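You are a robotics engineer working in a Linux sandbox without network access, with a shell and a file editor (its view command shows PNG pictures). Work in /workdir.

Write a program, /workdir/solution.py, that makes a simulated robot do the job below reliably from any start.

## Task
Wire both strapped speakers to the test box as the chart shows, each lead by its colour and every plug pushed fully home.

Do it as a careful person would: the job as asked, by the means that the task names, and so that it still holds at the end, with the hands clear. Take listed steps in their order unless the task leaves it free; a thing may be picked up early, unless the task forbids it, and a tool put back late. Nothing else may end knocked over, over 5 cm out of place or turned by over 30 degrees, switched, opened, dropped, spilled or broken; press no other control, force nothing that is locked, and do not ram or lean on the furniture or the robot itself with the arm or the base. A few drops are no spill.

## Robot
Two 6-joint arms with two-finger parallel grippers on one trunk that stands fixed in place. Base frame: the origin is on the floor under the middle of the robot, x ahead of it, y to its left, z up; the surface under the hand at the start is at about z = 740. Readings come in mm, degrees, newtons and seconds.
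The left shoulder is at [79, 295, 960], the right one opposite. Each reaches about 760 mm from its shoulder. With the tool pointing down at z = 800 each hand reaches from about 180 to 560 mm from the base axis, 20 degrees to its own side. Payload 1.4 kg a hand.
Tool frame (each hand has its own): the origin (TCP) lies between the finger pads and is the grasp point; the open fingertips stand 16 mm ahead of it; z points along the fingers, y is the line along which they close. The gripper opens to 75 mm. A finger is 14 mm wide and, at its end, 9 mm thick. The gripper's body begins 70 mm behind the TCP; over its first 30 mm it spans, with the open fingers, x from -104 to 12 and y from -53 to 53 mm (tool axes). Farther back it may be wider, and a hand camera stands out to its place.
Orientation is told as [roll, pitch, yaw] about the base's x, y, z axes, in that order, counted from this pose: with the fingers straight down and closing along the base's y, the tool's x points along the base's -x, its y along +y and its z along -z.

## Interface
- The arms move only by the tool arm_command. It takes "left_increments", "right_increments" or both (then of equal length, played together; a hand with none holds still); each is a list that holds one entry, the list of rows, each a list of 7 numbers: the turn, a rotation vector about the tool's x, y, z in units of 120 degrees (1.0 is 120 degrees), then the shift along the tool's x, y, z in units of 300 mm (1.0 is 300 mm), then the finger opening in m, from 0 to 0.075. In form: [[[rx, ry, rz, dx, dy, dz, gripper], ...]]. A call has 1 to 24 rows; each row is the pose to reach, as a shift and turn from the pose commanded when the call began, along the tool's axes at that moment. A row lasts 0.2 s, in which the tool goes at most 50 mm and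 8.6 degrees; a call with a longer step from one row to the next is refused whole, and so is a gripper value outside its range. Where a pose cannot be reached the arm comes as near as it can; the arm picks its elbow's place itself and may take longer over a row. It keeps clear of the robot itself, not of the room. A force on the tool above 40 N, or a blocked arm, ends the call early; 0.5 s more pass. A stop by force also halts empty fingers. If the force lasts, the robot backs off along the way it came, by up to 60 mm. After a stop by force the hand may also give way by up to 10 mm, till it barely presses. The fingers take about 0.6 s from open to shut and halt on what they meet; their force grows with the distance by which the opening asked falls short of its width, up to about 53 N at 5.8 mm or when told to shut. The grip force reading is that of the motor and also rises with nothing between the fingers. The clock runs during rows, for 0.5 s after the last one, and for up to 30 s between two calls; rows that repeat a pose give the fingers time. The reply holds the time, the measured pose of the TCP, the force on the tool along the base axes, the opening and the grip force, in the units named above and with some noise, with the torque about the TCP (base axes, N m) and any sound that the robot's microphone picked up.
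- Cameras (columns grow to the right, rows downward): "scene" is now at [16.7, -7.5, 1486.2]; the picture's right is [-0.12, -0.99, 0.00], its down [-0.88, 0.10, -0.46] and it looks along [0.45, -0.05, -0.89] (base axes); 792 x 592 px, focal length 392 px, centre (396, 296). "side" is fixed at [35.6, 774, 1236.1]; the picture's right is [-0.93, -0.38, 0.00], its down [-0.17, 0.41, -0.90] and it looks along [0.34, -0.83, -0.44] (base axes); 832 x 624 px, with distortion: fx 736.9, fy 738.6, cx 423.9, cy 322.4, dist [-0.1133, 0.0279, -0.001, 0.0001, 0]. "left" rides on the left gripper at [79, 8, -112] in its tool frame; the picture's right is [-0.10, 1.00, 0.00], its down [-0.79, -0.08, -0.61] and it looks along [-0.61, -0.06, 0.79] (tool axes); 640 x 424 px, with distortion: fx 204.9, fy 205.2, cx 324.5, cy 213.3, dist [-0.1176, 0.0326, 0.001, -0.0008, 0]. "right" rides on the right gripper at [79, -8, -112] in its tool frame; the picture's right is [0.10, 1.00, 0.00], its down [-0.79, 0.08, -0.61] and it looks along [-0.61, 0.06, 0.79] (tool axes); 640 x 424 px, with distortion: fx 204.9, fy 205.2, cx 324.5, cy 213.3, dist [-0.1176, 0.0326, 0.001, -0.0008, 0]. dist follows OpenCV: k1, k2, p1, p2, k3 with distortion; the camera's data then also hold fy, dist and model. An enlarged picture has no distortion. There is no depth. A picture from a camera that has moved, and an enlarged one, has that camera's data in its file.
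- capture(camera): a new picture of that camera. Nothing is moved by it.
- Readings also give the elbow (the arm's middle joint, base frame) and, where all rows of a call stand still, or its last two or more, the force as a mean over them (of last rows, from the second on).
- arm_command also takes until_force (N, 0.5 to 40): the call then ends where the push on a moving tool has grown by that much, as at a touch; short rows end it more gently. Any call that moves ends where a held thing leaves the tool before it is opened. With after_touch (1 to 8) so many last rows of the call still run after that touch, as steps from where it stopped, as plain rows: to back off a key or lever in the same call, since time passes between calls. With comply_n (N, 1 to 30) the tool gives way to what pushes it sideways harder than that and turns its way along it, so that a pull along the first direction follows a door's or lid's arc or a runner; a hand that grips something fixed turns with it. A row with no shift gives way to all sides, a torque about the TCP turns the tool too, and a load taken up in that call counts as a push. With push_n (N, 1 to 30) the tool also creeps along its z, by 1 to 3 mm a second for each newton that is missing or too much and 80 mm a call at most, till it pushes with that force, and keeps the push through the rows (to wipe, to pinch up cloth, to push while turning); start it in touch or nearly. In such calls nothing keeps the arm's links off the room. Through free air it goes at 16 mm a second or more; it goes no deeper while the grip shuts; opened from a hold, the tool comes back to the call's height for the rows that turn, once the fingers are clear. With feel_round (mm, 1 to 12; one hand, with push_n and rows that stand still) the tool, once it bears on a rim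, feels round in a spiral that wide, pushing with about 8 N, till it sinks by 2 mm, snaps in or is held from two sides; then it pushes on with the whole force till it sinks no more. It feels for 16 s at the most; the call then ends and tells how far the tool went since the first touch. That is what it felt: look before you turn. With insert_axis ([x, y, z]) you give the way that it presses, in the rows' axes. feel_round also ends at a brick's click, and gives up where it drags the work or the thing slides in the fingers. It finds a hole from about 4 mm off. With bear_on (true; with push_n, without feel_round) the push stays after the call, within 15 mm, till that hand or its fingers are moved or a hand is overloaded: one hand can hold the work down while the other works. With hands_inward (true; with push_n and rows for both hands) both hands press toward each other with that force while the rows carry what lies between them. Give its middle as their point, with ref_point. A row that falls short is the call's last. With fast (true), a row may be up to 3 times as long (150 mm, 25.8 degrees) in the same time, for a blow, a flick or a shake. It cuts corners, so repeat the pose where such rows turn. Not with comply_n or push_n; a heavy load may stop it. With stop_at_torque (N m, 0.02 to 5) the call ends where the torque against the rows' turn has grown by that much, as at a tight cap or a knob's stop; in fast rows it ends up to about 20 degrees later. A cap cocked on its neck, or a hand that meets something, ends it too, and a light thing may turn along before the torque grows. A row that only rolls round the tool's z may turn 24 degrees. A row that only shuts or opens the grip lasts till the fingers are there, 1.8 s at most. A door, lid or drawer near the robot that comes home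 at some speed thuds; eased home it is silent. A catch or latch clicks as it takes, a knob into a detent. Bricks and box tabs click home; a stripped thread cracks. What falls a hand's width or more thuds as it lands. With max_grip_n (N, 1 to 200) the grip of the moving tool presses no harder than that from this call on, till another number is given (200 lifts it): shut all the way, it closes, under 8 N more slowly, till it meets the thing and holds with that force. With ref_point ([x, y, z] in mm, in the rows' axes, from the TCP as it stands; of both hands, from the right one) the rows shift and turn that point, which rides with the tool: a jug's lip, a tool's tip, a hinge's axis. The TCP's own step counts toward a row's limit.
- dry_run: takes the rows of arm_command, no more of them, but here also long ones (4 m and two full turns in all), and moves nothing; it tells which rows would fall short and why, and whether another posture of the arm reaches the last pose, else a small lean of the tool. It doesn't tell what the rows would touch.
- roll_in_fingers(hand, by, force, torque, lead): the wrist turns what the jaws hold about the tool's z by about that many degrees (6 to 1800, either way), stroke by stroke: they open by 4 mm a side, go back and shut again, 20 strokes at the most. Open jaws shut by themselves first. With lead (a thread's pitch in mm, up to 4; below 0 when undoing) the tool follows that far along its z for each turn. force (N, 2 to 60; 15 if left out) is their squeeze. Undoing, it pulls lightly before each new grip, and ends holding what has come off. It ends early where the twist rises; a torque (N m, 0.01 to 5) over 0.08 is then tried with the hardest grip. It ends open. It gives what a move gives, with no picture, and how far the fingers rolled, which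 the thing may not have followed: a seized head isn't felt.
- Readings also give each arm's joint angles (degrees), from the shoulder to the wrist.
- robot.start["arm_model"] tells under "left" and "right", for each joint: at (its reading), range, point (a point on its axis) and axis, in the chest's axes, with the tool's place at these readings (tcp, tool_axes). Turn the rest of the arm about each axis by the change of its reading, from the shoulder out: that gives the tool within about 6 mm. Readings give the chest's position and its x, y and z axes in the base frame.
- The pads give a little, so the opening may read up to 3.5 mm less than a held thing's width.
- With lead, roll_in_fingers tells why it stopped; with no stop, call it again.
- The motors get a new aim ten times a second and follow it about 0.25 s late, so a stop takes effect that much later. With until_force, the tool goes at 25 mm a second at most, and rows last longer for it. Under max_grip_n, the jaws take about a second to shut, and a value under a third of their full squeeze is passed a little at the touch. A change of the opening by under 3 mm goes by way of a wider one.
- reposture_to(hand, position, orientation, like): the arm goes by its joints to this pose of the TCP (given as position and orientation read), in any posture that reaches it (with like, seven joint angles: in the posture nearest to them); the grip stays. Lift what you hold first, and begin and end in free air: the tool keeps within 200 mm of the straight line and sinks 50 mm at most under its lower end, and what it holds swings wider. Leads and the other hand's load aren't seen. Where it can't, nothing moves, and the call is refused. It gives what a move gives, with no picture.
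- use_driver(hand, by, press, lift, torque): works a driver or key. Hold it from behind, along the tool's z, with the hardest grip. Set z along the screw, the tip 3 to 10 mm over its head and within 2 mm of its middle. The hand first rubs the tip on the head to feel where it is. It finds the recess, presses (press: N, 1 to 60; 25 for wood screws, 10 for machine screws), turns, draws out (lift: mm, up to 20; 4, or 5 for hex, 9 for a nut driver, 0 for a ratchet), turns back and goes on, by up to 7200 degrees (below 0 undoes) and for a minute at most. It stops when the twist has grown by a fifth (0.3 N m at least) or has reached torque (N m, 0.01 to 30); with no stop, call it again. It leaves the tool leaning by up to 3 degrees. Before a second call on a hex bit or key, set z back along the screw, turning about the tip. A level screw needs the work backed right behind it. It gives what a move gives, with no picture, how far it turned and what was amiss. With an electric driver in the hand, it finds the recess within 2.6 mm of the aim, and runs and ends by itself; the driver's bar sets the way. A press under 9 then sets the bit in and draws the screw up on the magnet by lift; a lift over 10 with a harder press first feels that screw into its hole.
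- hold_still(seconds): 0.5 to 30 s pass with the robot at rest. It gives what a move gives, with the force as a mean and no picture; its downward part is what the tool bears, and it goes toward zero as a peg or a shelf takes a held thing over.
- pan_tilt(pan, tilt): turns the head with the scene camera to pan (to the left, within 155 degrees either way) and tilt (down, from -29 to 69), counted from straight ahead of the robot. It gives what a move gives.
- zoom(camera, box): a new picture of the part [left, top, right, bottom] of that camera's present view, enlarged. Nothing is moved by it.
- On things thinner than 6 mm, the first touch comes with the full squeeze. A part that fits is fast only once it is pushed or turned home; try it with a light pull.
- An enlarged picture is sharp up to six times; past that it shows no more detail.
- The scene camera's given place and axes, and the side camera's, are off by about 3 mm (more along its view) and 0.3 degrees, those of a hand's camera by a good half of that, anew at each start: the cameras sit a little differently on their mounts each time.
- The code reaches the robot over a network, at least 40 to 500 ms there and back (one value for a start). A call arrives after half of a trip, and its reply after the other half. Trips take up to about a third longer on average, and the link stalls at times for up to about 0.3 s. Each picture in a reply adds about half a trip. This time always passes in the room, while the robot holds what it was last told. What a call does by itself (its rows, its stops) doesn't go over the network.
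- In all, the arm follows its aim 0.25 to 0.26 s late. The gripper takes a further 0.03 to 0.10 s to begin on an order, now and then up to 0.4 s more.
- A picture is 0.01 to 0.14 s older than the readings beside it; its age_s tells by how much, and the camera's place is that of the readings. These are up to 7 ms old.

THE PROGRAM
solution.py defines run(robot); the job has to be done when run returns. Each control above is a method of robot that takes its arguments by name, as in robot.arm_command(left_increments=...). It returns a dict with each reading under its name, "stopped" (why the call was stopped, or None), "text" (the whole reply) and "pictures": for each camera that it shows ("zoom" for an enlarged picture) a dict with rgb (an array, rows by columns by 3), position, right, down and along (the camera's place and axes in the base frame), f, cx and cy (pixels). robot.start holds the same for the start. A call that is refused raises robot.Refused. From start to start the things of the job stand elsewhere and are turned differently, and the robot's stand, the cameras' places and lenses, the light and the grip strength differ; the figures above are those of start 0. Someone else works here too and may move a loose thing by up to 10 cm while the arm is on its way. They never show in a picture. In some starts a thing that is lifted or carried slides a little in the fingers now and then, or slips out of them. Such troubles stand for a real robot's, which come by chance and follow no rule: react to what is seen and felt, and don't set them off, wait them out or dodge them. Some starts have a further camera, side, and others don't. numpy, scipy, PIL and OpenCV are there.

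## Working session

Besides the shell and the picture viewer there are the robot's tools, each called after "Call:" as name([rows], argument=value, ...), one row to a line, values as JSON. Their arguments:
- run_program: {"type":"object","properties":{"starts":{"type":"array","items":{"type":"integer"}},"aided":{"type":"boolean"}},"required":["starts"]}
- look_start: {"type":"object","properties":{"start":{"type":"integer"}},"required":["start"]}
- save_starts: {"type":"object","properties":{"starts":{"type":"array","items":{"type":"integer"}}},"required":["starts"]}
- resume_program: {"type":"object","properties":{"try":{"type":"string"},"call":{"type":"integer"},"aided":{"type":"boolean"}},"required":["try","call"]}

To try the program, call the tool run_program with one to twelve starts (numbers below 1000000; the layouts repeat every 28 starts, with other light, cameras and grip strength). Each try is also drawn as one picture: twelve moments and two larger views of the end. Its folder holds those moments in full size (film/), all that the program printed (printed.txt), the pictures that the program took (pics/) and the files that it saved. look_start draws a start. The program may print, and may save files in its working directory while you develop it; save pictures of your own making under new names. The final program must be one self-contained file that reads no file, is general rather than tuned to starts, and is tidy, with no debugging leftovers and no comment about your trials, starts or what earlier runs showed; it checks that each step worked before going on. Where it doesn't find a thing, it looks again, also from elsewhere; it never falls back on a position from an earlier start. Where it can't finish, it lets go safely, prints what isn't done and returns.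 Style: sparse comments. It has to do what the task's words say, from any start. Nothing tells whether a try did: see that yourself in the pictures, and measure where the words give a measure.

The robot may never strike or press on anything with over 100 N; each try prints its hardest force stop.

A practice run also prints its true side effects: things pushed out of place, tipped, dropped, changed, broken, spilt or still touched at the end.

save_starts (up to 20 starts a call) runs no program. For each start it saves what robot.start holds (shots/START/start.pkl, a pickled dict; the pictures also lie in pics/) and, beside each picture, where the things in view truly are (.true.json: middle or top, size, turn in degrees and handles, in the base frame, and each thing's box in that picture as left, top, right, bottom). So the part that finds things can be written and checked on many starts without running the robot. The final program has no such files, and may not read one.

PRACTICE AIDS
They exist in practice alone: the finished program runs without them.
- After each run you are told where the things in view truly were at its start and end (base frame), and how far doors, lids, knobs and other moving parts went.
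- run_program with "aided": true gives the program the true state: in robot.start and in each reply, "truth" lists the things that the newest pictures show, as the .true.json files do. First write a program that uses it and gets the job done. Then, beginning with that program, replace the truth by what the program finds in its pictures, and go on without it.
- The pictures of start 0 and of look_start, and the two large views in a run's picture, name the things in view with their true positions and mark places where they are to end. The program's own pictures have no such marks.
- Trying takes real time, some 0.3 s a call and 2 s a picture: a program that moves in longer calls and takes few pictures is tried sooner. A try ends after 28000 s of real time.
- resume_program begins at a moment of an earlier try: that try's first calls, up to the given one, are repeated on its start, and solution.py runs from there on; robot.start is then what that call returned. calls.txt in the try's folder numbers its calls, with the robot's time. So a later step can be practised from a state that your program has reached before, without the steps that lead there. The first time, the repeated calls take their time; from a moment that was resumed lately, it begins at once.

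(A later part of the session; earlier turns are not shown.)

```bash
cd /workdir && cat src/f_task.py
```

```text
# ---------------------------------------------------------------- the job

CARRY_Z = 838.0
MAX_ROUNDS = 50


def raised(pose, height):
    return pose.shifted(UP * height)


def at_height(pose, z):
    return raised(pose, z - pose.p[2])


def pin_length(index):
    return POWER_PIN if SOCKETS[index].endswith(("V", "DC IN")) else AUDIO_PIN


@dataclass
class Plan:
    """Pick a plug up and bring it to a socket, or else to a handier spot on the table."""
    colour: str
    plug: Pose
    arm: Arm
    grip: Grip
    handle: Pose
    socket: int = None
    spot: Pose = None


class Wiring:
    def __init__(self, robot):
        self.robot = robot
        self.arms = [Arm(robot, "left"), Arm(robot, "right")]
        self.chart, self.served, self.home, self.setbacks = {}, {}, set(), []
        self.plan, self.held, self.pushed, self.guesses, self.ground = None, Grip().held, [], [], None
        self.head_error, self.loose = np.zeros(3), {colour: [] for colour in COLOURS}

    # ------------------------------------------------------------ looking

    def scene(self, box=None):
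        if box is None:
            view = View(self.robot.capture(camera="scene")["pictures"]["scene"])
        else:
            view = View(self.robot.zoom(camera="scene", box=box)["pictures"]["zoom"])
        view.pose = view.pose.shifted(self.head_error)
        return view

    def find_things(self):
        """Find the sockets and read the chart, turning the head if the first look fails."""
        for pan, tilt in ((0, 60), (0, 54), (10, 58), (-10, 58)):
            self.robot.pan_tilt(pan=pan, tilt=tilt)
            self.head, self.head_error = self.scene(), np.zeros(3)
            rough = find_bench(self.scene(self.head.box_around([[350, 470, 740], [350, -470, 740], [700, 0, 800]])))
            fine = rough and refine_bench(rough, [
                self.scene(self.head.box_at(rough.pose([0, y, 0]), 2000 / self.head.f[0])) for y in (0, 250, -270)])
            if fine:
                self.bench, self.head_error = fine
                middle = self.bench.pose([230, 0, 90])
                view = self.scene(self.head.box_at(middle, 1050 / self.head.f[0]))
                self.chart = read_chart(view, (middle - view.pose.p) @ view.pose.R[:, 2]) or {}
                note('bench', pstr(self.bench.pose), self.bench.along, self.head_error, self.chart)  #dev
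            if self.chart:
                return
        raise Blocked("the sockets or the chart weren't found")

    def seated_pose(self, index, gap=0.0):
        return self.bench.pose * Pose([-BODY[0] - gap, self.bench.along[index], 0])

    def survey(self, views, least=0.5):
        """Note which plugs stick in their sockets, which lie loose, and what is in the way."""
        sights = [(view, lead_masks(view)) for view in views]
        self.seated = set()
        for (index, colour), (view, masks) in itertools.product(self.chart.items(), sights[:2]):
            centres = self.seated_pose(index)(grid(np.arange(-11, 4), [-1.5, 0, 1.5], [-2, 0]).reshape(-1, 3))
            if view.inside(view.project(centres), 15).all():
                likeness = plug_likeness(view, masks[colour], centres, self.bench.pose.R).max()
                if likeness > (0.2 if index in self.home else 0.45):
                    self.seated.add(index)
        self.home &= self.seated
        xs, ys = np.arange(140.0, self.bench.pose.p[0] - 10), np.arange(-560.0, 560.0)
        for colour in COLOURS:
            wanted, known, plugs = len(self.free_sockets(colour)), self.loose[colour], []
            found = [(score + 0.2 * any(plug.gap(other)[0] < 15 for other in known), plug, view)
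                     for view, masks in sights if wanted for score, plug in level_plugs(view, masks[colour], xs, ys)]
            self.loose[colour] = plugs
            for score, plug, view in sorted(found, key=lambda entry: -entry[0]):
                if score > least and len(plugs) < wanted and all(plug.gap(other)[0] > 12 for other in plugs):
                    pose, share = fit_plug(view, colour, plug, plug, [3, 3, 0.1, 0.1, 0.1, 15], 2.0)
                    plugs.append(pose if share > 0.4 else plug)
                    if score < 0.7 or share < 0.6: note('weak', colour, pstr(pose), round(score, 2), round(share, 2))  #dev
        self.ground = Ground(self.bench, self.seated, self.loose, sights)
        note('SURVEY seated', sorted(self.seated), 'home', sorted(self.home), ' '.join('%s(%.0f,%.0f|%.0f)' % (c[0], *p.p[:2], heading(p.R[:, 0])) for c in self.loose for p in self.loose[c]))  #dev

    def table_views(self):
        face, middle = self.bench.pose.p[:2]
        return [self.scene(self.head.box_around([[180, middle + y, 740] for y in ys] + [[face + 20, middle, 800]]))
                for ys in ((500, -30), (30, -500))]

    def hidden_views(self):
        """Pictures from the hands of the strip that the robot's own base hides from the head."""
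        views = []
        for arm in self.arms:
            for y in (110, 330):
                self.travel(arm, Pose([300, arm.sign * y, 950], tool(0, -5)))
                views.append(arm.look([220, arm.sign * y, TABLE_Z], 2))
            self.park(arm)
        return views

    def sight(self, arm, reach, least=1, times=1.0):
        """Correct the arm's idea of its pose by the sockets that its camera sees. Returns how many it used."""
        ahead = self.bench.pose.inverse()(arm.pose([0, 0, 100]))
        view = arm.look(self.bench.pose([0, 0.7 * ahead[1], 0]), times) if times > 1 else arm.look()
        matches = match_sockets(view, self.bench, reach)
        note('sockets', [int(i) for i, _ in matches])  #dev
        if len(matches) < least:
            return 0
        indices, pixels = zip(*matches)
        return len(matches) * arm.learn(view, self.bench.sockets()[list(indices)], np.array(pixels), 0.35 * times)

    def calibrate(self, arm):
        """Look at the sockets from several places. Only a long row of them can't be mistaken at first."""
        arm.opening, seen = 0.0, 0
        for x, y, z, yaw, tilt in 2 * [(-75, 20, 55, -15, 40), (-130, 170, 110, 0, 30), (-120, 60, 60, -50, 30),
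                                       (-70, 230, 50, -10, 40), (-70, 90, 50, 0, 40)]:
            pose = self.bench.pose * Pose([x, arm.sign * y, z], tool(arm.sign * yaw, tilt))
            if seen < 20 and arm.reaches(pose) and arm.can_go(pose):
                self.travel(arm, pose)
                seen += self.sight(arm, 30, 2 if seen else 5, 1.5)
        self.park(arm)
        if not seen:
            raise Blocked(f"the {arm.side} hand's camera doesn't find the sockets")

    def gap(self, index):
        """How far a seated plug stands off its socket, as the head sees it."""
        view = self.scene(self.head.box_at(self.bench.socket(index), 6))
        flush = self.seated_pose(index)
        fits = [fit_plug(view, self.chart[index], self.seated_pose(index, gap), flush, [8, 1, 0.3, 3, 1.5, 3], 2)
                for gap in (0, 4, 8)]
        pose, share = max(fits, key=lambda fit: fit[1])
        note('GAP', index, pstr(flush.inverse() * pose), round(share, 2))  #dev
        return -flush.inverse()(pose.p)[0]

    # ------------------------------------------------------------ planning

    def free_sockets(self, colour):
        return [index for index in self.chart if self.chart[index] == colour and index not in self.seated]

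    def servers(self, index):
        """The arms that can push a plug into this socket, the nearer one first."""
        poses = [self.seated_pose(index, gap) * Grip().pose for gap in (55, -3)]
        arms = sorted(self.arms, key=lambda arm: -arm.sign * poses[0].p[1])
        return [arm for arm in arms if arm.reaches(*poses, elbow=30) and arm.can_go(raised(poses[0], 40), *poses)]

    def can_pick(self, arm, plug, grip):
        pose = plug * grip.pose
        return arm.reaches(raised(pose, 100), pose) and arm.can_go(*(raised(pose, z) for z in (100, 65, 30, 0)))

    def failures(self, plug):
        return [plan.grip for plan in self.setbacks if plan.plug.gap(plug)[0] < 25]

    def ways_to_grip(self, colour, plug, grips):
        """The arms and grips that have room at a plug, best first; those like one that failed come later."""
        ground, ways, failed = self.ground, [], self.failures(plug)
        handles, crossed = ground.handles(colour, plug), ground.crossing(colour, plug, 0, 22) > 0.5
        for grip in grips:
            handle = handles.get(grip.ahead) if grip.on_cord else plug
            if not handle:
                continue
            pose = handle * grip.pose
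            if all(ground.clears(ground.tight, pose, width) for width in [grip.opening] + [4] * grip.on_cord):
                cost = grip.cost + ground.clutter([handle], grip)[0] * (0.7 if grip.rise and not crossed else 2.0)
                cost += 3 * ground.crossing(colour, handle, grip.ahead, 16)
                cost += 0.8 * (not ground.clears(ground.roomy, pose, grip.opening))
                cost += sum(0.3 * ((grip == other) + (grip.ahead == other.ahead) + (grip.on_cord == other.on_cord))
                            for other in failed)
                yaw = wrap(heading(handle.R[:, 0]) + grip.swing)
                ways += [(cost + max(arm.sign * yaw - 20, 0) / 100, arm, grip, handle) for arm in self.arms]
        ways.sort(key=lambda way: way[0])
        poses = [handle * grip.pose for _, _, grip, handle in ways] or [plug]
        reach = {arm: arm.reach(poses) for arm in self.arms}
        return [way for k, way in enumerate(ways) if reach[way[1]][k]]

    def covered(self, plug, *route):
        """How many other loose plugs a cord along this route would lie on or next to."""
        line = np.concatenate([np.linspace(a, b, 16) for a, b in zip(route, route[1:])])
        return sum(np.exp(-((line - other.p)[:, :2] ** 2).sum(1).min() / 45 ** 2)
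                   for other in sum(self.loose.values(), []) if other.gap(plug)[0] > 5)

    def spots(self, plug, takers):
        """Places to lay a plug down, best first, each with the poses in which it may come to rest there."""
        ground, face, tail = self.ground, self.bench.pose.p[0], plug([-150, 0, 0])
        around = grid(np.arange(-30, 35, 3), np.arange(-30, 31, 3), 0).reshape(-1, 3)
        costs, options = [], []
        for x, y in itertools.product(np.arange(face - 85, max(face - 235, 240), -15), range(-260, 261, 20)):
            place = np.array([x, y, TABLE_Z + BODY[2]])
            cost = (self.covered(plug, tail, place) + np.linalg.norm(place - plug.p) / 300 + 0.2 * (x > face - 110)
                    + 0.04 * ground.at(ground.litter, place + around).sum()
                    + max((plug.p - place) @ plug.R[:, 0] - 30, 0) / 60)
            for yaw in range(-90, 91, 15):
                # Once let go, the plug swings part of the way into line with its cord.
                strain = wrap(heading(place - tail) - yaw)
                if abs(strain) < 135:
                    costs.append(cost + abs(strain) / 200)
                    options.append([Pose(place, frame(yaw + share * strain)) for share in (0, 0.3, 0.55)])
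        ups = [pose * Grip().pose for poses in options for pose in poses[1:]]
        handy = np.max([taker.reach(ups, elbow=25).reshape(-1, 2).sum(1) for taker in takers], 0)
        costs += 1.5 * ground.clutter([poses[1] for poses in options], Grip()) + np.array([4, 1, 0])[handy]
        return [options[k] for k in np.argsort(costs)]

    def over_spot(self, spot, held):
        """Where the hand begins to lay a plug down. One that dangles is laid out by drawing the hand back."""
        dangle = max(np.linalg.norm(held.p) - 45, 0)
        return at_height(spot * held.inverse(), CARRY_Z - 15 + 0.6 * dangle).shifted(dangle * spot.R[:, 0])

    def find_spot(self, arm, held, spots, takers):
        """The best spot where arm can lay a plug down and, if it may be, a taker can pick it up."""
        downs = [poses[0] * held.inverse() for poses in spots]
        fair = []
        for poses, down in itertools.compress(zip(spots, downs), arm.reach(downs)):
            if not all(self.ground.clears(self.ground.roomy, pose, 34)
                       for pose in (down, poses[1] * Grip().pose, poses[2] * Grip().pose)):
                continue
            over = self.over_spot(poses[0], held)
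            if arm.reaches(over) and arm.can_go(over, over.toward(down, 0.5), down):
                if any(all(self.can_pick(taker, pose, Grip()) for pose in poses[1:]) for taker in takers):
                    return poses[0]
                fair.append(poses)
                if len(fair) == 40:
                    break
        fair.sort(key=lambda poses: not any(self.can_pick(taker, poses[1], Grip()) for taker in takers))
        return fair[0][0] if fair else None

    def sockets_for(self, colour, plug):
        """A plug's free sockets; one that the lead's other plug couldn't go straight to comes first."""
        others = [other for other in self.loose[colour] if other is not plug]
        return sorted(self.free_sockets(colour), key=lambda index: (
            any(arm.reaches(other * Grip().pose) for other in others for arm in self.served[index]),
            np.linalg.norm(self.bench.socket(index) - plug.p)))

    def plan_for(self, colour, plug, grips=GRIPS):
        sockets, hopeless, spots = self.sockets_for(colour, plug), set(), None
        for cost, arm, grip, handle in self.ways_to_grip(colour, plug, grips):
            kind = (arm, grip.tilt, grip.swing == 180, grip.on_cord and grip.ahead)
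            if kind in hopeless or not self.can_pick(arm, handle, grip):
                continue
            note('  way', round(cost, 2), grip, arm.side)  #dev
            for index in sockets if grip.fits_socket else []:
                for server in self.served[index]:
                    if server is arm or self.can_pick(server, plug, grip):
                        return Plan(colour, plug, server, grip, handle, socket=index)
            takers = self.served[sockets[0]]
            spots = spots or self.spots(plug, takers)
            spot = self.find_spot(arm, grip.held, spots, takers)
            if spot:
                return Plan(colour, plug, arm, grip, handle, spot=spot)
            hopeless.add(kind)
        return None

    def rank(self, colour, plug):
        """Plugs near the devices come first, and those whose cords won't end up on other loose plugs."""
        sockets = self.sockets_for(colour, plug)
        index = min(sockets, key=lambda i: not any(arm.reaches(plug * Grip().pose) for arm in self.served[i]))
        feet = [self.seated_pose(i, 90).p for i in self.seated if self.chart[i] == colour]
        route = [*feet, plug([-100, 0, 0]), *feet, self.seated_pose(index, 90).p, self.bench.socket(index)]
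        return ((self.bench.pose.p[0] - plug.p[0]) / 120 + self.covered(plug, *route)
                + self.ground.crossing(colour, plug, -6, 20)
                + 0.4 * min(self.ground.clutter([plug], Grip())[0], 1.5) + 0.5 * len(self.failures(plug)))
< truncated lines 269-291 >
...gs and off the robot."""
        def headroom(pose):
            return self.ground.headroom(self.ground.tight, pose, 34) if self.ground else pose.p[2] - 860

        least = min(headroom(arm.pose), headroom(target), 60) - 8
        for path in arm.paths_to(target):
            if all(headroom(arm.pose_at(q)) > least for q in path) and arm.may_follow(path):
                arm.follow(path)
                return
            note('  path refused')  #dev
        raise Blocked(f"the {arm.side} arm finds no way")

    def carry(self, arm, target):
        self.travel(arm, target)
        distance, angle = arm.pose.gap(target)
        if distance > 20 or angle > 8:
            raise Blocked(f"a cord holds the {arm.side} hand back")

    def park(self, arm):
        """Bring the hand to its place beside the table, first moving it a little if it is low or stuck."""
        rest = Pose([270, arm.sign * 450, 1000], tool(0, 12))
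        for k, shift in enumerate(([0, 0, 70], [30, 0, 50], [-30, 0, 50], [0, 40 * arm.sign, 30])):
            try:
                if k or arm.pose.p[2] < TABLE_Z + 85:
                    arm.go(arm.pose.shifted(shift))
                if arm.pose.gap(rest)[0] > 30:
                    self.travel(arm, rest)
                if not arm.aim_known:
                    arm.relax()
                return
            except Blocked as trouble:
                print("Parking:", trouble)
                note('TROUBLE parking', trouble)  #dev

    def find_again(self, arm, colour, track, times, reach):
        """Find a plug with the hand's camera, near where it should be. False if it isn't seen."""
        plug = track.pose
        view, span = arm.look(plug.p, times), np.arange(-reach - 12.0, reach + 12.0)
        found = level_plugs(view, lead_masks(view)[colour], plug.p[0] + span, plug.p[1] + span, plug.p[2],
                            heading(plug.R[:, 0]) + np.arange(-30, 31, 10))
        for score, start in sorted(found, key=lambda entry: entry[1].gap(plug)[0] / 30 - entry[0]) + [(0, plug)]:
            pose, share = fit_plug(view, colour, start, start, [5, 5, 3, 3, 3, 12], 2.5)
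            note('plug', pstr(plug.inverse() * pose), round(share, 2), round(float(score), 2))  #dev
            if share + max(score, 0.2) > 0.75 and pose.gap(plug)[0] < reach:
                track.add(view, pose)
                return True
        return False

    def take_plug(self, arm, colour, plug, grip):
        """Lower the hand to a plug and shut it. Returns the plug's pose in the hand."""
        arm.opening, track = grip.opening, Track(raised(plug, 1))
        self.travel(arm, raised(plug * grip.pose, 100))
        if not self.find_again(arm, colour, track, 2.5, 20):
            raise Blocked(f"the {colour} plug isn't where it was")
        arm.go(raised(track.pose * grip.pose, 30))
        self.find_again(arm, colour, track, 4, 8)
        arm.settle(raised(track.pose * grip.pose, 15), 1.2)
        floor, leeway = -np.inf, [1.5, 2.0, 1.5] if grip.tilt > 40 else [3.0, 2.5, 3.0]
        for _ in range(3):
            goal = track.pose * grip.pose
            if arm.lower(at_height(goal, max(goal.p[2], floor))):
                arm.relax()
                floor = arm.pose.p[2] + 0.5
            view = arm.look(track.pose.p, 5)
            pose, share = fit_plug(view, colour, track.pose, track.pose, [1.5, 3, 2, 3, 3, 4], 3)
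            if share > 0.45:
                track.add(view, pose)
            miss = (arm.pose * grip.pose.inverse()).inverse()(track.pose.p)
            note('plug low', miss, pstr((arm.pose * grip.pose.inverse()).inverse() * pose), round(share, 2))  #dev
            if grip.rise - miss[2] > 9:
                raise Blocked(f"the fingers don't get down to the {colour} plug")
            if np.all(np.abs(miss * [1, 1, floor < 0]) < leeway):
                break
        arm.grip(0.0)
        if not 10.0 < arm.width < 14.8:
            raise Blocked(f"the fingers shut to {arm.width} mm, not on the {colour} plug")
        return grip.held * Pose(miss * [1, 0, 1])

    def take_cord(self, arm, colour, handle, grip):
        """Pinch a cord a little behind its plug. Returns the plug's pose in the hand if the cord were straight."""
        arm.opening, place = grip.opening, handle * Pose([grip.ahead, 0, 0])
        hand = Pose([-grip.ahead, 0, 0]) * grip.pose
        self.travel(arm, raised(place * hand, 100))
        for times, height in ((2.5, 40), (4, 15)):
            view = arm.look(place.p, times)
            place = fit_cord(view, lead_masks(view)[colour], place)
            if not place:
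                raise Blocked(f"the {colour} cord isn't where it was")
            arm.settle(raised(place * hand, height), 1.2)
        arm.lower(raised(place * hand, 2), beyond=8)
        arm.grip(0.0)
        if not 1.2 < arm.width < 6.8:
            raise Blocked(f"the fingers shut to {arm.width} mm, not on the {colour} cord")
        return grip.held

    def lift(self, arm, plan):
        """Lift what the hand has taken, first drawing it out from under a cord that lies across it."""
        drawn = raised(arm.pose, 4).shifted(-35 * plan.handle.R[:, 0])
        if self.ground.crossing(plan.colour, plan.plug, 0, 22) > 0.5 and self.ground.clears(self.ground.roomy, drawn, 14):
            if arm.reaches(drawn, raised(drawn, 65)) and arm.can_go(drawn, raised(drawn, 65)):
                arm.go(raised(arm.pose, 4), drawn, pace=10)
        high = raised(arm.pose, 65)
        clear = high.shifted([np.clip(high.p[0], 250, self.bench.pose.p[0] - 85) - high.p[0], 0, 0])
        arm.go(raised(arm.pose, 25), clear if arm.reaches(clear) else high, pace=20)

    def snared(self, arm, colour, held):
        """Whether another lead hangs on the plug in the fingers."""
        plug, across = arm.pose * held, np.arange(-6, 6.1)
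        view = arm.look(plug.p, 4.5)
        share = sample(lead_masks(view)[colour][..., 1], view.project(plug(grid(-8, across, across)))).mean()
        note('snare', round(float(share), 2))  #dev
        return share > 0.08

    def put_down(self, arm, held, spot):
        pose = spot * held.inverse()
        lowest = min(pose(hand_points(14.0))[:, 2].min(), spot.p[2] - BODY[2])
        pose = raised(pose, TABLE_Z + 3 - lowest)
        self.travel(arm, self.over_spot(spot, held))
        arm.go(raised(pose, 12), pace=20)
        if arm.lower(pose, beyond=4):
            arm.relax()
        arm.grip(arm.width + 21)
        arm.go(raised(pose, 25), raised(pose, 75), pace=20)

    def check_hold(self, arm, colour, held):
        """Look at the plug in the fingers. Returns its pose there, as it may have slid."""
        expected = arm.pose * held
        view = arm.look(expected.p, 4.5)
        pose, share = fit_plug(view, colour, expected, expected, [0.3, 2, 2, 0.7, 2, 0.7], 2)
        note('held', pstr(Grip().held.inverse() * arm.pose.inverse() * pose), round(share, 2))  #dev
        if share < 0.54:
            starts = [expected.nudged([0, 0, z, 0, pitch, 0]) for z in (0, -4, 4, -8) for pitch in (0, -10, 10)]
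            fits = [fit_plug(view, colour, start, expected, [0.3, 2, 6, 0.7, 12, 0.7], 2.5) for start in starts]
            pose, share = max([(pose, share)] + fits, key=lambda fit: fit[1] - fit[0].gap(pose)[1] / 90)
            note('SLID', pstr(Grip().held.inverse() * arm.pose.inverse() * pose), round(share, 2))  #dev
        held = arm.pose.inverse() * pose
        fingers = held.inverse()(hand_points(14.0))
        if share < 0.4 or held.gap(Grip().held)[1] > 13 or fingers[fingers[:, 2] < 55, 0].max() > BODY[0] + 3:
            raise Blocked(f"the {colour} plug has shifted in the fingers")
        return held

    def plug_in(self, arm, colour, held, index):
        """Bring a held plug's pin into its socket and push it home."""
        socket, length = Pose(self.bench.socket(index), self.bench.pose.R), BODY[0] + pin_length(index)

        def hand(depth, y=0.0, z=0.0):
            return socket * Pose([depth - length, y, z]) * held.inverse()

        def tip():
            return socket.inverse()((arm.pose * held)([length, 0, 0]))

        self.carry(arm, at_height(hand(-40), CARRY_Z))
        arm.go(hand(-40))
        self.sight(arm, 20)
        for attempt, offset in enumerate([(0, 0), (0, 0), (0, 2), (0, -2), (2, 0), (-2, 0)]):
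            if attempt < 2:
                arm.go(hand(-34, 0, -10))
                self.sight(arm, 10)
                disc = fit_disc(arm.look(socket.p, 5), socket.p, socket.R, DISC_SIGN[index], least=0.4)
                note('disc', disc and (disc[0] - socket.p, disc[1]))  #dev
                if disc:
                    socket = Pose(disc[0], socket.R)
                arm.go(hand(-20, *offset), pace=8)
            arm.go(hand(-12, *offset), pace=4)
            self.sight(arm, 10)
            held = self.check_hold(arm, colour, held)
            for depth in (-7, -3, -3, -3):
                if tip()[0] < -5 or np.linalg.norm(tip()[1:] - offset) > 0.9:
                    arm.go(hand(depth, *offset), pace=2)
            for depth in (-0.5, 2, 4):
                arm.go(hand(depth, *offset), pace=2)
                note('tip', tip())  #dev
            if self.push_home(arm, held, socket, index):
                return
            arm.go(hand(-12, *tip()[1:]), pace=4)
            if attempt and held.gap(Grip().held)[1] > 5:
                break
        raise Blocked(f"the {colour} plug doesn't enter {SOCKETS[index]}")

    def push_home(self, arm, held, socket, index):
        """Push harder by steps till the plug snaps in, and let go. False, still holding, if it doesn't."""
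        axis, pin = socket.R[:, 0], pin_length(index)

        def tip():
            return (arm.pose * held)([BODY[0] + pin, 0, 0])

        def depth():
            return (tip() - socket.p) @ axis

        arm.heard, braced = "", 0.0
        for force in (2.5, 5, 7.5, 8, 11, 14, 16):
            if force < 8:
                level = Pose(tip() - axis * (BODY[0] + pin), socket.R) * held.inverse()
                stopped = arm.press(level, tip(), axis * (force - braced))
            else:
                stopped = arm.push(tip(), axis, force, force - braced)
            braced = 0.0 if stopped else force
            note('push', force, socket.inverse()(tip()), arm.heard)  #dev
            missed = depth() < {7.5: 3.5, 8: 6.5, 11: 8.0}.get(force, -np.inf)
            if "snap" in arm.heard or missed or stopped:
                break
        arm.relax(-axis * 0.25 * braced)
        if "snap" not in arm.heard:
            return False
        self.home.add(index)
        self.let_go(arm)
        return True

    def let_go(self, arm):
        arm.grip(26.0)
        pose, back = arm.pose, -self.bench.pose.R[:, 0]
        arm.go(pose.shifted(15 * back + 25 * UP), pose.shifted(40 * back + 70 * UP))

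    def push_again(self, index, gap):
        """Take a plug that sticks out of its socket by its back and push it home."""
        arm, socket = self.served[index][0], Pose(self.bench.socket(index), self.bench.pose.R)
        held = self.take_plug(arm, self.chart[index], self.seated_pose(index, gap), Grip(tilt=54, opening=26))
        if not self.push_home(arm, held, socket, index):
            self.let_go(arm)

    def carry_out(self, plan):
        arm, take = plan.arm, self.take_cord if plan.grip.on_cord else self.take_plug
        self.held = take(arm, plan.colour, plan.handle, plan.grip)
        self.lift(arm, plan)
        if not plan.grip.on_cord and self.snared(arm, plan.colour, self.held):
            self.put_down(arm, self.held, plan.handle * Pose(R=frame(wrap(2 * plan.grip.swing) / 2)))
            raise Blocked(f"another lead hung on the {plan.colour} plug")
        if plan.spot:
            self.put_down(arm, self.held, plan.spot)
        else:
            self.plug_in(arm, plan.colour, self.held, plan.socket)

    def recover(self, arm):
        """After trouble: lay down what the hand still carries, and open it."""
        if arm.opening == 0 and arm.width > 1.2 and arm.pose.p[2] > TABLE_Z + 35:
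            try:
                near = max(arm.pose.p[0] - self.bench.pose.p[0] + 85, 0)
                arm.go(arm.pose.shifted([-near, 0, 0]), pace=10)
                spot = self.find_spot(arm, self.held, self.spots(arm.pose * self.held, [arm]), [arm])
                self.put_down(arm, self.held, spot or self.plan.handle)
            except Blocked as trouble:
                note('TROUBLE recovering', trouble)  #dev
                arm.lower(at_height(arm.pose, TABLE_Z + 24))
        if arm.opening == 0:
            arm.grip(arm.width + 12)

    # ------------------------------------------------------------ the whole job

    def next_step(self):
        """Look at the table and do the next thing. False when there is nothing more to do."""
        views = self.table_views()
        self.survey(views)
        for index in sorted(self.seated - self.home):
            gap = self.gap(index)
            if gap < 1.0 and index in self.pushed:
                self.home.add(index)
            elif self.pushed.count(index) < 3:
                self.pushed.append(index)
                self.push_again(index, max(gap, 0))
                return True
        if self.seated == set(self.chart):
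            proud = {index for index in self.home if self.gap(index) > 2.0 and index not in self.pushed}
            self.home -= proud
            return bool(proud)
        self.plan = self.choose()
        if not self.plan:
            self.survey(views + self.hidden_views(), least=0.3)
            self.plan = self.choose() or self.plan_for_lost() or self.plan_for_lost() or self.plan_for_lost()
        if self.plan:
            plan = self.plan; note('PLAN', plan.colour, pstr(plan.plug), plan.arm.side, plan.grip, plan.socket, plan.spot and pstr(plan.spot))  #dev
            self.carry_out(self.plan)
        return bool(self.plan)

    def prepare(self):
        for arm in self.arms:
            self.park(arm)
        self.find_things()
        self.ground = Ground(self.bench, set(), self.loose, [])
        for arm in self.arms:
            self.calibrate(arm)
        self.served = {index: self.servers(index) for index in self.chart}
        note('served', {i: [a.side for a in v] for i, v in self.served.items()})  #dev

    def do(self):
        for _ in range(MAX_ROUNDS):
            self.plan = None
            try:
                if not self.served:
                    self.prepare()
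                if not self.next_step():
                    return
            except (Blocked, self.robot.Refused) as trouble:
                print("Trying again:", trouble)
                note('TROUBLE', trouble)  #dev
                self.setbacks += [self.plan] if self.plan else []
                for arm in self.arms:
                    self.recover(arm)
            for arm in self.arms:
                self.park(arm)
```

```bash
cd /workdir && sed -n 262,296p src/f_task.py && cat src/y_run.py src/z_dev.py
```

```text
        sockets = self.sockets_for(colour, plug)
        index = min(sockets, key=lambda i: not any(arm.reaches(plug * Grip().pose) for arm in self.served[i]))
        feet = [self.seated_pose(i, 90).p for i in self.seated if self.chart[i] == colour]
        route = [*feet, plug([-100, 0, 0]), *feet, self.seated_pose(index, 90).p, self.bench.socket(index)]
        return ((self.bench.pose.p[0] - plug.p[0]) / 120 + self.covered(plug, *route)
                + self.ground.crossing(colour, plug, -6, 20)
                + 0.4 * min(self.ground.clutter([plug], Grip())[0], 1.5) + 0.5 * len(self.failures(plug)))

    def choose(self):
        queue = [(colour, plug) for colour, plugs in self.loose.items() for plug in plugs]
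        plans = (self.plan_for(*entry) for entry in sorted(queue, key=lambda entry: self.rank(*entry)))
        return next(filter(None, plans), None)

    def plan_for_lost(self):
        """Pull a lead's cord into the open where it leads to a plug that can't be seen."""
        for colour in COLOURS:
            if len(self.loose[colour]) < len(self.free_sockets(colour)):
                known = [self.seated_pose(index, -10) for index in self.seated if self.chart[index] == colour]
                guess = self.ground.cord_end(colour, [plug.p for plug in known + self.loose[colour] + self.guesses[-2:]])
                self.guesses.append(guess)
                note('GUESS', colour, pstr(guess))  #dev
                plan = self.plan_for(colour, guess, [grip for grip in GRIPS if grip.on_cord])
                if plan:
                    return plan
        return None

    # ------------------------------------------------------------ handling

    def travel(self, arm, target):
        """Cross free air by a way that keeps the hand above all things and off the robot."""
        def headroom(pose):
            return self.ground.headroom(self.ground.tight, pose, 34) if self.ground else pose.p[2] - 860

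        least = min(headroom(arm.pose), headroom(target), 60) - 8
        for path in arm.paths_to(target):
def run(robot):
    job = Wiring(robot)
    try:
        job.do()
    except (Blocked, robot.Refused) as trouble:
        print("Giving up:", trouble)
        note('GIVE UP', trouble)  #dev
    missing = [f"{colour} in {SOCKETS[index]}" for index, colour in job.chart.items() if index not in job.home]
    print("All eight plugs are home." if job.chart and not missing else f"Not done: {', '.join(missing) or 'all'}")


# ---- dev only
import pickle, os, sys, time, traceback
np.set_printoptions(precision=2, suppress=True, linewidth=250)
_LOG = open('log.txt', 'w') if os.path.exists('.link') else sys.stdout
_REC = None
def note(*a):
    print('[%d p%d]' % (len(_REC.log), _REC.pics) if _REC else '', *a, file=_LOG, flush=True)
def pstr(P):
    return '%s ypr%s' % (P.p.round(1), (Rotation.from_matrix(P.R).as_euler('ZYX', degrees=True) * [1, -1, 1]).round(1))
def note_move(arm, reply, options):
    lag = arm.chain.solve(arm.aim, arm.q)[0] - arm.q
    _REC.moves.append((len(_REC.log), arm.side, arm.q, lag, reply[arm.side + '_ft_force'], reply[arm.side + '_ft_torque'], arm.chain.forward(arm.q)[1]))
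    P = arm.pose
    extra = [l for l in reply['text'].split('\n') if not l.startswith(('left_', 'right_', 'chest', 'time_s', 'head ', 'truth', 'stop')) and 'joints allow' not in l]
    note('  mv', arm.side[0], pstr(Pose(P.p, P.R @ TOOL_DOWN)), 'lag', lag, 'F', reply[arm.side + '_ft_force'], 'w', arm.width, reply['stopped'] or '', options or '', ' | '.join(extra)[:400])
def _strip(o):
    o = dict(o)
    o['pictures'] = {k: {a: b for a, b in p.items() if a != 'rgb'} for k, p in o.get('pictures', {}).items()}
    return o
class Recorder:
    def __init__(s, robot):
        s.r = robot; s.start = robot.start; s.Refused = robot.Refused; s.log = []; s.pics = 0; s.moves = []; s.last = robot.start
    def __getattr__(s, name):
        def f(**k):
            try:
                o = getattr(s.r, name)(**k)
            except s.Refused as e:
                s.log.append((name, k, str(e))); note('REFUSED', name, e); raise
            s.log.append((name, k, _strip(o))); s.pics += len(o.get('pictures', {})); s.last = o
            return o
        return f
_run = run
def run(robot):
    global _REC
    _REC = Recorder(robot); t = time.time(); c = time.process_time()
    try:
        globals().get('experiment', _run)(_REC)
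    except Exception:
        note(traceback.format_exc()); print('CRASH', traceback.format_exc()[-300:])
    finally:
        note('END real %.0f cpu %.0f sim %s' % (time.time() - t, time.process_time() - c, _REC.last.get('time_s')))
        if os.path.exists('.link'): pickle.dump((_strip(robot.start), _REC.log, _REC.moves), open('rec.pkl', 'wb'))
```

```bash
cd /workdir && cat src/d_arm.py
```

```text
# ---------------------------------------------------------------- arms

JOINTS = [0, 1, 3, 4, 5, 6]
STICTION = np.array([0.2, 0.6, 0.42, 0.4, 0.35, 0.3])
STIFFNESS = np.array([80.0, 80.0, 80.0, 10.0, 10.0, 10.0]) * 1000
# How far the readings may be off: joint zeros, joint play, the wrist's seat, the base, sag.
ZEROS, PLAY, SEAT, BASE, SAG = slice(0, 6), slice(6, 12), slice(12, 18), slice(18, 21), slice(21, 23)
ERROR_SIZES = np.r_[[0.7, 1.5, 1.2, 1.8, 1.8, 1.8], [0.12, 0.08, 0.08, 0.15, 0.25, 0.25],
                    [2.5] * 3, [0.25] * 3, [5.0] * 3, [0.6, 0.4]]


class Blocked(Exception):
    """A move couldn't be made as planned."""


def tool(yaw, tilt):
    """Axes of a hand that faces yaw, its fingers raised by tilt from straight down."""
    return frame(yaw, tilt) @ TOOL_DOWN


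class Chain:
    """Kinematics of one arm."""

    def __init__(self, model, chest):
        self.home = np.array(model["at"])[JOINTS]
        self.limits = np.array(model["range"])[JOINTS].T
        self.points = chest(np.array(model["point"])[JOINTS])
        self.axes = unit(np.array(model["axis"], float)[JOINTS]) @ chest.R.T
        self.tip = chest * Pose(model["tcp"], Rotation.from_matrix(np.array(model["tool_axes"]).T).as_matrix())

    def links(self, q):
        pose, points, axes = Pose(), [], []
        for point, axis, angle in zip(self.points, self.axes, q - self.home):
            points.append(pose(point))
            axes.append(pose.R @ axis)
            swing = turn(axis * angle)
            pose = pose * Pose(point - swing @ point, swing)
        return pose * self.tip, np.array(points), np.array(axes)

    def forward(self, q, errors=None):
        pose, points, axes = self.links(q)
        if errors is not None:
            bent = q + errors[ZEROS] + errors[PLAY]
            bent[1:3] += errors[SAG] * (np.cross(UP, points[5] - points[1:3]) * axes[1:3]).sum(1) / 300
            pose = self.links(bent)[0].nudged(errors[SEAT]).shifted(errors[BASE])
        return pose, np.r_[np.cross(axes, pose.p - points).T, 200 * axes.T]

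    def solve(self, target, q, errors=None, margin=0.0):
        """The joint angles that come nearest to a pose, and by how many mm they miss it."""
        tried = []
        for _ in range(40):
            pose, slopes = self.forward(q, errors)
            miss = np.r_[target.p - pose.p, 200 * np.radians(turn_vector(target.R @ pose.R.T))]
            tried.append((q, np.linalg.norm(miss)))
            step = np.degrees(np.linalg.solve(slopes.T @ slopes + 30 * np.eye(6), slopes.T @ miss))
            q = np.clip(q + step * 25 / max(25, np.abs(step).max()), self.limits[0] + margin, self.limits[1] - margin)
            if np.abs(q - tried[-1][0]).max() < 0.002:
                break
        return min(tried, key=lambda entry: entry[1])

    def allows(self, poses, zeros, elbow):
        """For many poses at once: whether the joints reach each, with the elbow bent by that much at least."""
        places, axes = np.array([pose.p for pose in poses]), np.array([pose.R for pose in poses])
        low, high = self.limits[0] + zeros + 3, self.limits[1] + zeros - 3
        low[2], high[2] = elbow, 168
        q = np.tile(self.home, (len(poses), 1))
        for _ in range(18):
            R, p, lines = np.tile(np.eye(3), (len(q), 1, 1)), np.zeros((len(q), 3)), []
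            for point, axis, angles in zip(self.points, self.axes, (q - self.home).T):
                lines.append((p + R @ point, R @ axis))
                R = R @ Rotation.from_rotvec(np.outer(angles, axis), degrees=True).as_matrix()
                p = lines[-1][0] - R @ point
            tip, twist = p + R @ self.tip.p, Rotation.from_matrix(axes @ (R @ self.tip.R).transpose(0, 2, 1))
            miss = np.c_[places - tip, 200 * twist.as_rotvec()]
            slopes = np.stack([np.c_[np.cross(axis, tip - point), 200 * axis] for point, axis in lines], 1)
            step = np.degrees(np.linalg.solve(slopes @ slopes.transpose(0, 2, 1) + 30 * np.eye(6),
                                              slopes @ miss[..., None])[..., 0])
            q = np.clip(q + step * 25 / np.maximum(25, np.abs(step).max(1, keepdims=True)), low, high)
        return np.linalg.norm(miss, axis=1) < 1.0


class Arm:
    """One arm, moved in true poses: what its camera sees corrects its readings."""

    def __init__(self, robot, side):
        self.robot, self.side = robot, side
        self.sign = 1 if side == "left" else -1
        start = robot.start
        self.chain = Chain(start["arm_model"][side], Pose(start["chest position"], np.array(start["chest axes"]).T))
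        self.errors, self.doubt = np.zeros(len(ERROR_SIZES)), np.diag(ERROR_SIZES ** 2)
        self.heard, self.aim_known = "", True
        self.read(start)
        self.aim, self.q_seen, self.opening = self.reading, self.q, self.width
        self.lens = View(start["pictures"][side]) if side in start["pictures"] else self.picture()
        self.mount = self.reading.inverse() * self.lens.pose

    def read(self, reply):
        turned = Rotation.from_euler("xyz", reply[self.side + "_orientation"], degrees=True).as_matrix()
        self.reading = Pose(reply[self.side + "_position"], turned @ TOOL_DOWN)
        self.angles = [float(angle) for angle in reply[self.side + "_joint angles"]]
        self.q = self.chain.solve(self.reading, np.array(self.angles)[JOINTS])[0]
        self.width, self.force = reply[self.side + "_width"], reply[self.side + "_ft_force"]
        self.heard += reply.get("heard", "")

    def pose_at(self, q):
        return self.chain.forward(q, self.errors)[0]

    @property
    def pose(self):
        return self.pose_at(self.q)

    def angles_for(self, pose, near):
        return self.chain.solve(pose, near, self.errors, margin=1.5)

    def reach(self, poses, elbow=15.0):
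        return self.chain.allows(poses, self.errors[ZEROS], elbow)

    def reaches(self, *poses, elbow=15.0):
        return self.reach(poses, elbow).all()

    def may_follow(self, path):
        """Whether the robot lets the arm pass through these joint angles."""
        aims = [self.chain.forward(q)[0] for q in path[::-(len(path) // 24 + 1)][::-1]]
        return "fall short" not in self.robot.dry_run(**self.rows(aims))["text"]

    def can_go(self, *poses):
        """Whether the arm keeps clear of the robot's own body at these poses, with a little to spare."""
        return self.may_follow([self.angles_for(pose.shifted([-6, 0, 0]), self.chain.home)[0] for pose in poses])

    def rows(self, aims):
        steps, opening = [self.aim.inverse() * aim for aim in aims], min(self.opening, 75.0) / 1000
        rows = [[*map(float, turn_vector(s.R) / 120), *map(float, s.p / 300), opening] for s in steps]
        return {self.side + "_increments": [rows]}

    def command(self, aims, **options):
        """Send the tool through these commanded poses in one call. Returns why it stopped, if it did."""
        reply = self.robot.arm_command(**self.rows(aims), **options)
        self.read(reply)
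        trouble = reply["stopped"] or ("out of reach" if "out of reach" in reply["text"] else None)
        self.aim = self.reading if trouble else aims[-1]
        self.aim_known &= not (trouble or options)
        note_move(self, reply, options)  #dev
        return trouble

    def relax(self, shift=(0, 0, 0)):
        """Take all load off the joints and make the commanded pose known again."""
        target = self.reading.shifted(shift)
        orientation = Rotation.from_matrix(target.R @ TOOL_DOWN).as_euler("xyz", degrees=True)
        try:
            reply = self.robot.reposture_to(hand=self.side, position=target.p.tolist(),
                                            orientation=orientation.tolist(), like=self.angles)
        except self.robot.Refused:
            self.command(self.steps(self.aim, target))
            return
        self.read(reply)
        self.aim, self.aim_known = self.reading if reply["stopped"] else target, True
        note_move(self, reply, 'relax')  #dev

    @staticmethod
    def steps(first, last):
        count = int(max(np.divide(first.gap(last), (48.0, 8.3)))) + 1
        return [first.toward(last, k / count) for k in range(1, count + 1)]

    def follow(self, path):
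        """Move through these joint angles, leading each joint by its friction."""
        aims, lead = [self.aim], self.chain.solve(self.aim, self.q)[0] - self.q
        for before, q in zip([self.q, *path], path):
            lead = np.clip(lead + 4 * (q - before), np.minimum(-STICTION, lead), np.maximum(STICTION, lead))
            aims += self.steps(aims[-1], self.chain.forward(np.clip(q + lead, *self.chain.limits))[0])
        for first in range(1, len(aims), 24):
            trouble = self.command(aims[first:first + 24])
            if trouble:
                raise Blocked(f"the {self.side} arm was stopped: {trouble}")

    def go(self, *targets, pace=30.0):
        """Move in straight lines, pace mm a row."""
        path = [self.q]
        for first, last in zip((self.pose, *targets), targets):
            count = int(max(np.divide(first.gap(last), (pace, 5.5)))) + 1
            for k in range(1, count + 1):
                q, miss = self.angles_for(first.toward(last, k / count), path[-1])
                if miss > 10:
                    raise Blocked(f"the {self.side} arm's joints don't go that far")
                path.append(q)
        self.follow(path[1:])

    def paths_to(self, target):
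        """Ways to a far pose, in joint angles: a straight one, bowed ones, and a plain swing of the joints."""
        start, (end, miss) = self.pose, self.angles_for(target, self.chain.home)
        if miss > 10:
            return
        count = int(max(start.gap(target)[0] / 35, np.abs(end - self.q).max() / 6)) + 1
        shares = np.arange(1, count + 1) / count
        swing = self.q + np.outer(shares, end - self.q)
        for bow in ([0, 0, 0], [0, 0, 60], [50, 0, 0], [80, 0, 80], [-50, 0, 0]):
            places = start.p + np.outer(shares, target.p - start.p) + np.outer(np.sin(np.pi * shares), bow)
            path, misses = zip(*[self.angles_for(Pose(p, self.pose_at(q).R), q) for p, q in zip(places, swing)])
            if max(misses) < miss + 3:
                yield path
        yield swing

    def bracing(self, point, force):
        """How far each soft joint must be led to bear a force at point without giving way."""
        pose, slopes = self.chain.forward(self.q, self.errors)
        return np.degrees(np.r_[force, np.cross(point - pose.p, force) / 200] @ slopes / STIFFNESS)

    def press(self, target, point, force):
        """Step toward target and add a light force at point."""
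        step = self.chain.solve(target, self.q, self.errors)[0] - self.q + self.bracing(point, force)
        q = self.chain.solve(self.aim, self.q)[0]
        parts = int(np.abs(step).max() / 1.5) + 1
        return self.command([self.chain.forward(q + step * (k + 1) / parts)[0] for k in range(parts)])

    def push(self, point, axis, force, added):
        """Creep along axis till the push is force; the joints are braced for what is added."""
        q, step = self.chain.solve(self.aim, self.q)[0], self.bracing(point, axis * added)
        axis = self.reading.R @ self.pose.R.T @ axis
        aims = [self.chain.forward(q + step * min(1, k / 5))[0] for k in range(1, 17)]
        aims = [aim.shifted(axis * ((self.aim.p - aim.p) @ axis)) for aim in aims]
        return self.command(aims, push_n=force, insert_axis=(axis @ self.aim.R).tolist())

    def settle(self, target, within=0.7, tries=3):
        for _ in range(tries):
            distance, angle = self.pose.gap(target)
            if distance < within and angle < within:
                break
            self.go(target)

    def lower(self, target, beyond=0):
        """Go down to target, and on by up to beyond; stop where something bears. True if so."""
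        for depth in range(0, beyond + 1, 2):
            goal = target.shifted(-UP * depth)
            try:
                self.go(goal, pace=3)
            except Blocked:
                return True
            if self.force[2] > 9 and self.pose.p[2] > goal.p[2] + 1:
                return True
        return False

    def grip(self, opening):
        self.opening = opening
        if self.command([self.aim] * 3):
            self.command([self.aim] * 3)

    def picture(self, box=None):
        if box is None:
            return View(self.robot.capture(camera=self.side)["pictures"][self.side])
        return View(self.robot.zoom(camera=self.side, box=box)["pictures"]["zoom"])

    def look(self, point=None, times=1.0):
        """A picture from the hand, enlarged about a point if one is given, with its true pose."""
        self.lens.pose = self.pose * self.mount
        view = self.picture(None if point is None else self.lens.box_at(point, times))
        view.pose = self.pose * self.mount
        return view

    def learn(self, view, points, pixels, noise):
        """Update the arm's errors from known points in its newest picture (a Kalman step), if they fit."""
        keep = np.ones(len(self.errors))
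        keep[PLAY] = np.exp(-np.abs(self.q - self.q_seen) / 3)
        expected = self.errors * keep
        doubt = self.doubt * np.outer(keep, keep) + np.diag((1 - keep ** 2) * ERROR_SIZES ** 2)
        root = np.linalg.cholesky(doubt)

        def misses(step):
            view.pose = self.chain.forward(self.q, expected + root @ step)[0] * self.mount
            miss = (view.project(points) - pixels) / np.reshape(noise, (-1, 1))
            return np.r_[(miss / (1 + (miss ** 2).sum(1, keepdims=True) / 9) ** 0.25).ravel(), step]

        fit = least_squares(misses, np.zeros(len(expected)), method="lm", max_nfev=600)
        fits = 2 * fit.cost < 25 + 3 * len(points)
        if fits:
            self.errors, self.q_seen = expected + root @ fit.x, self.q
            self.doubt = root @ np.linalg.inv(fit.jac.T @ fit.jac) @ root.T
        note("learn", len(points), "cost %.1f" % (2 * fit.cost), "step %.1f" % (fit.x @ fit.x), fits or 'REJECTED', self.errors.round(1))  #dev
        return fits
```

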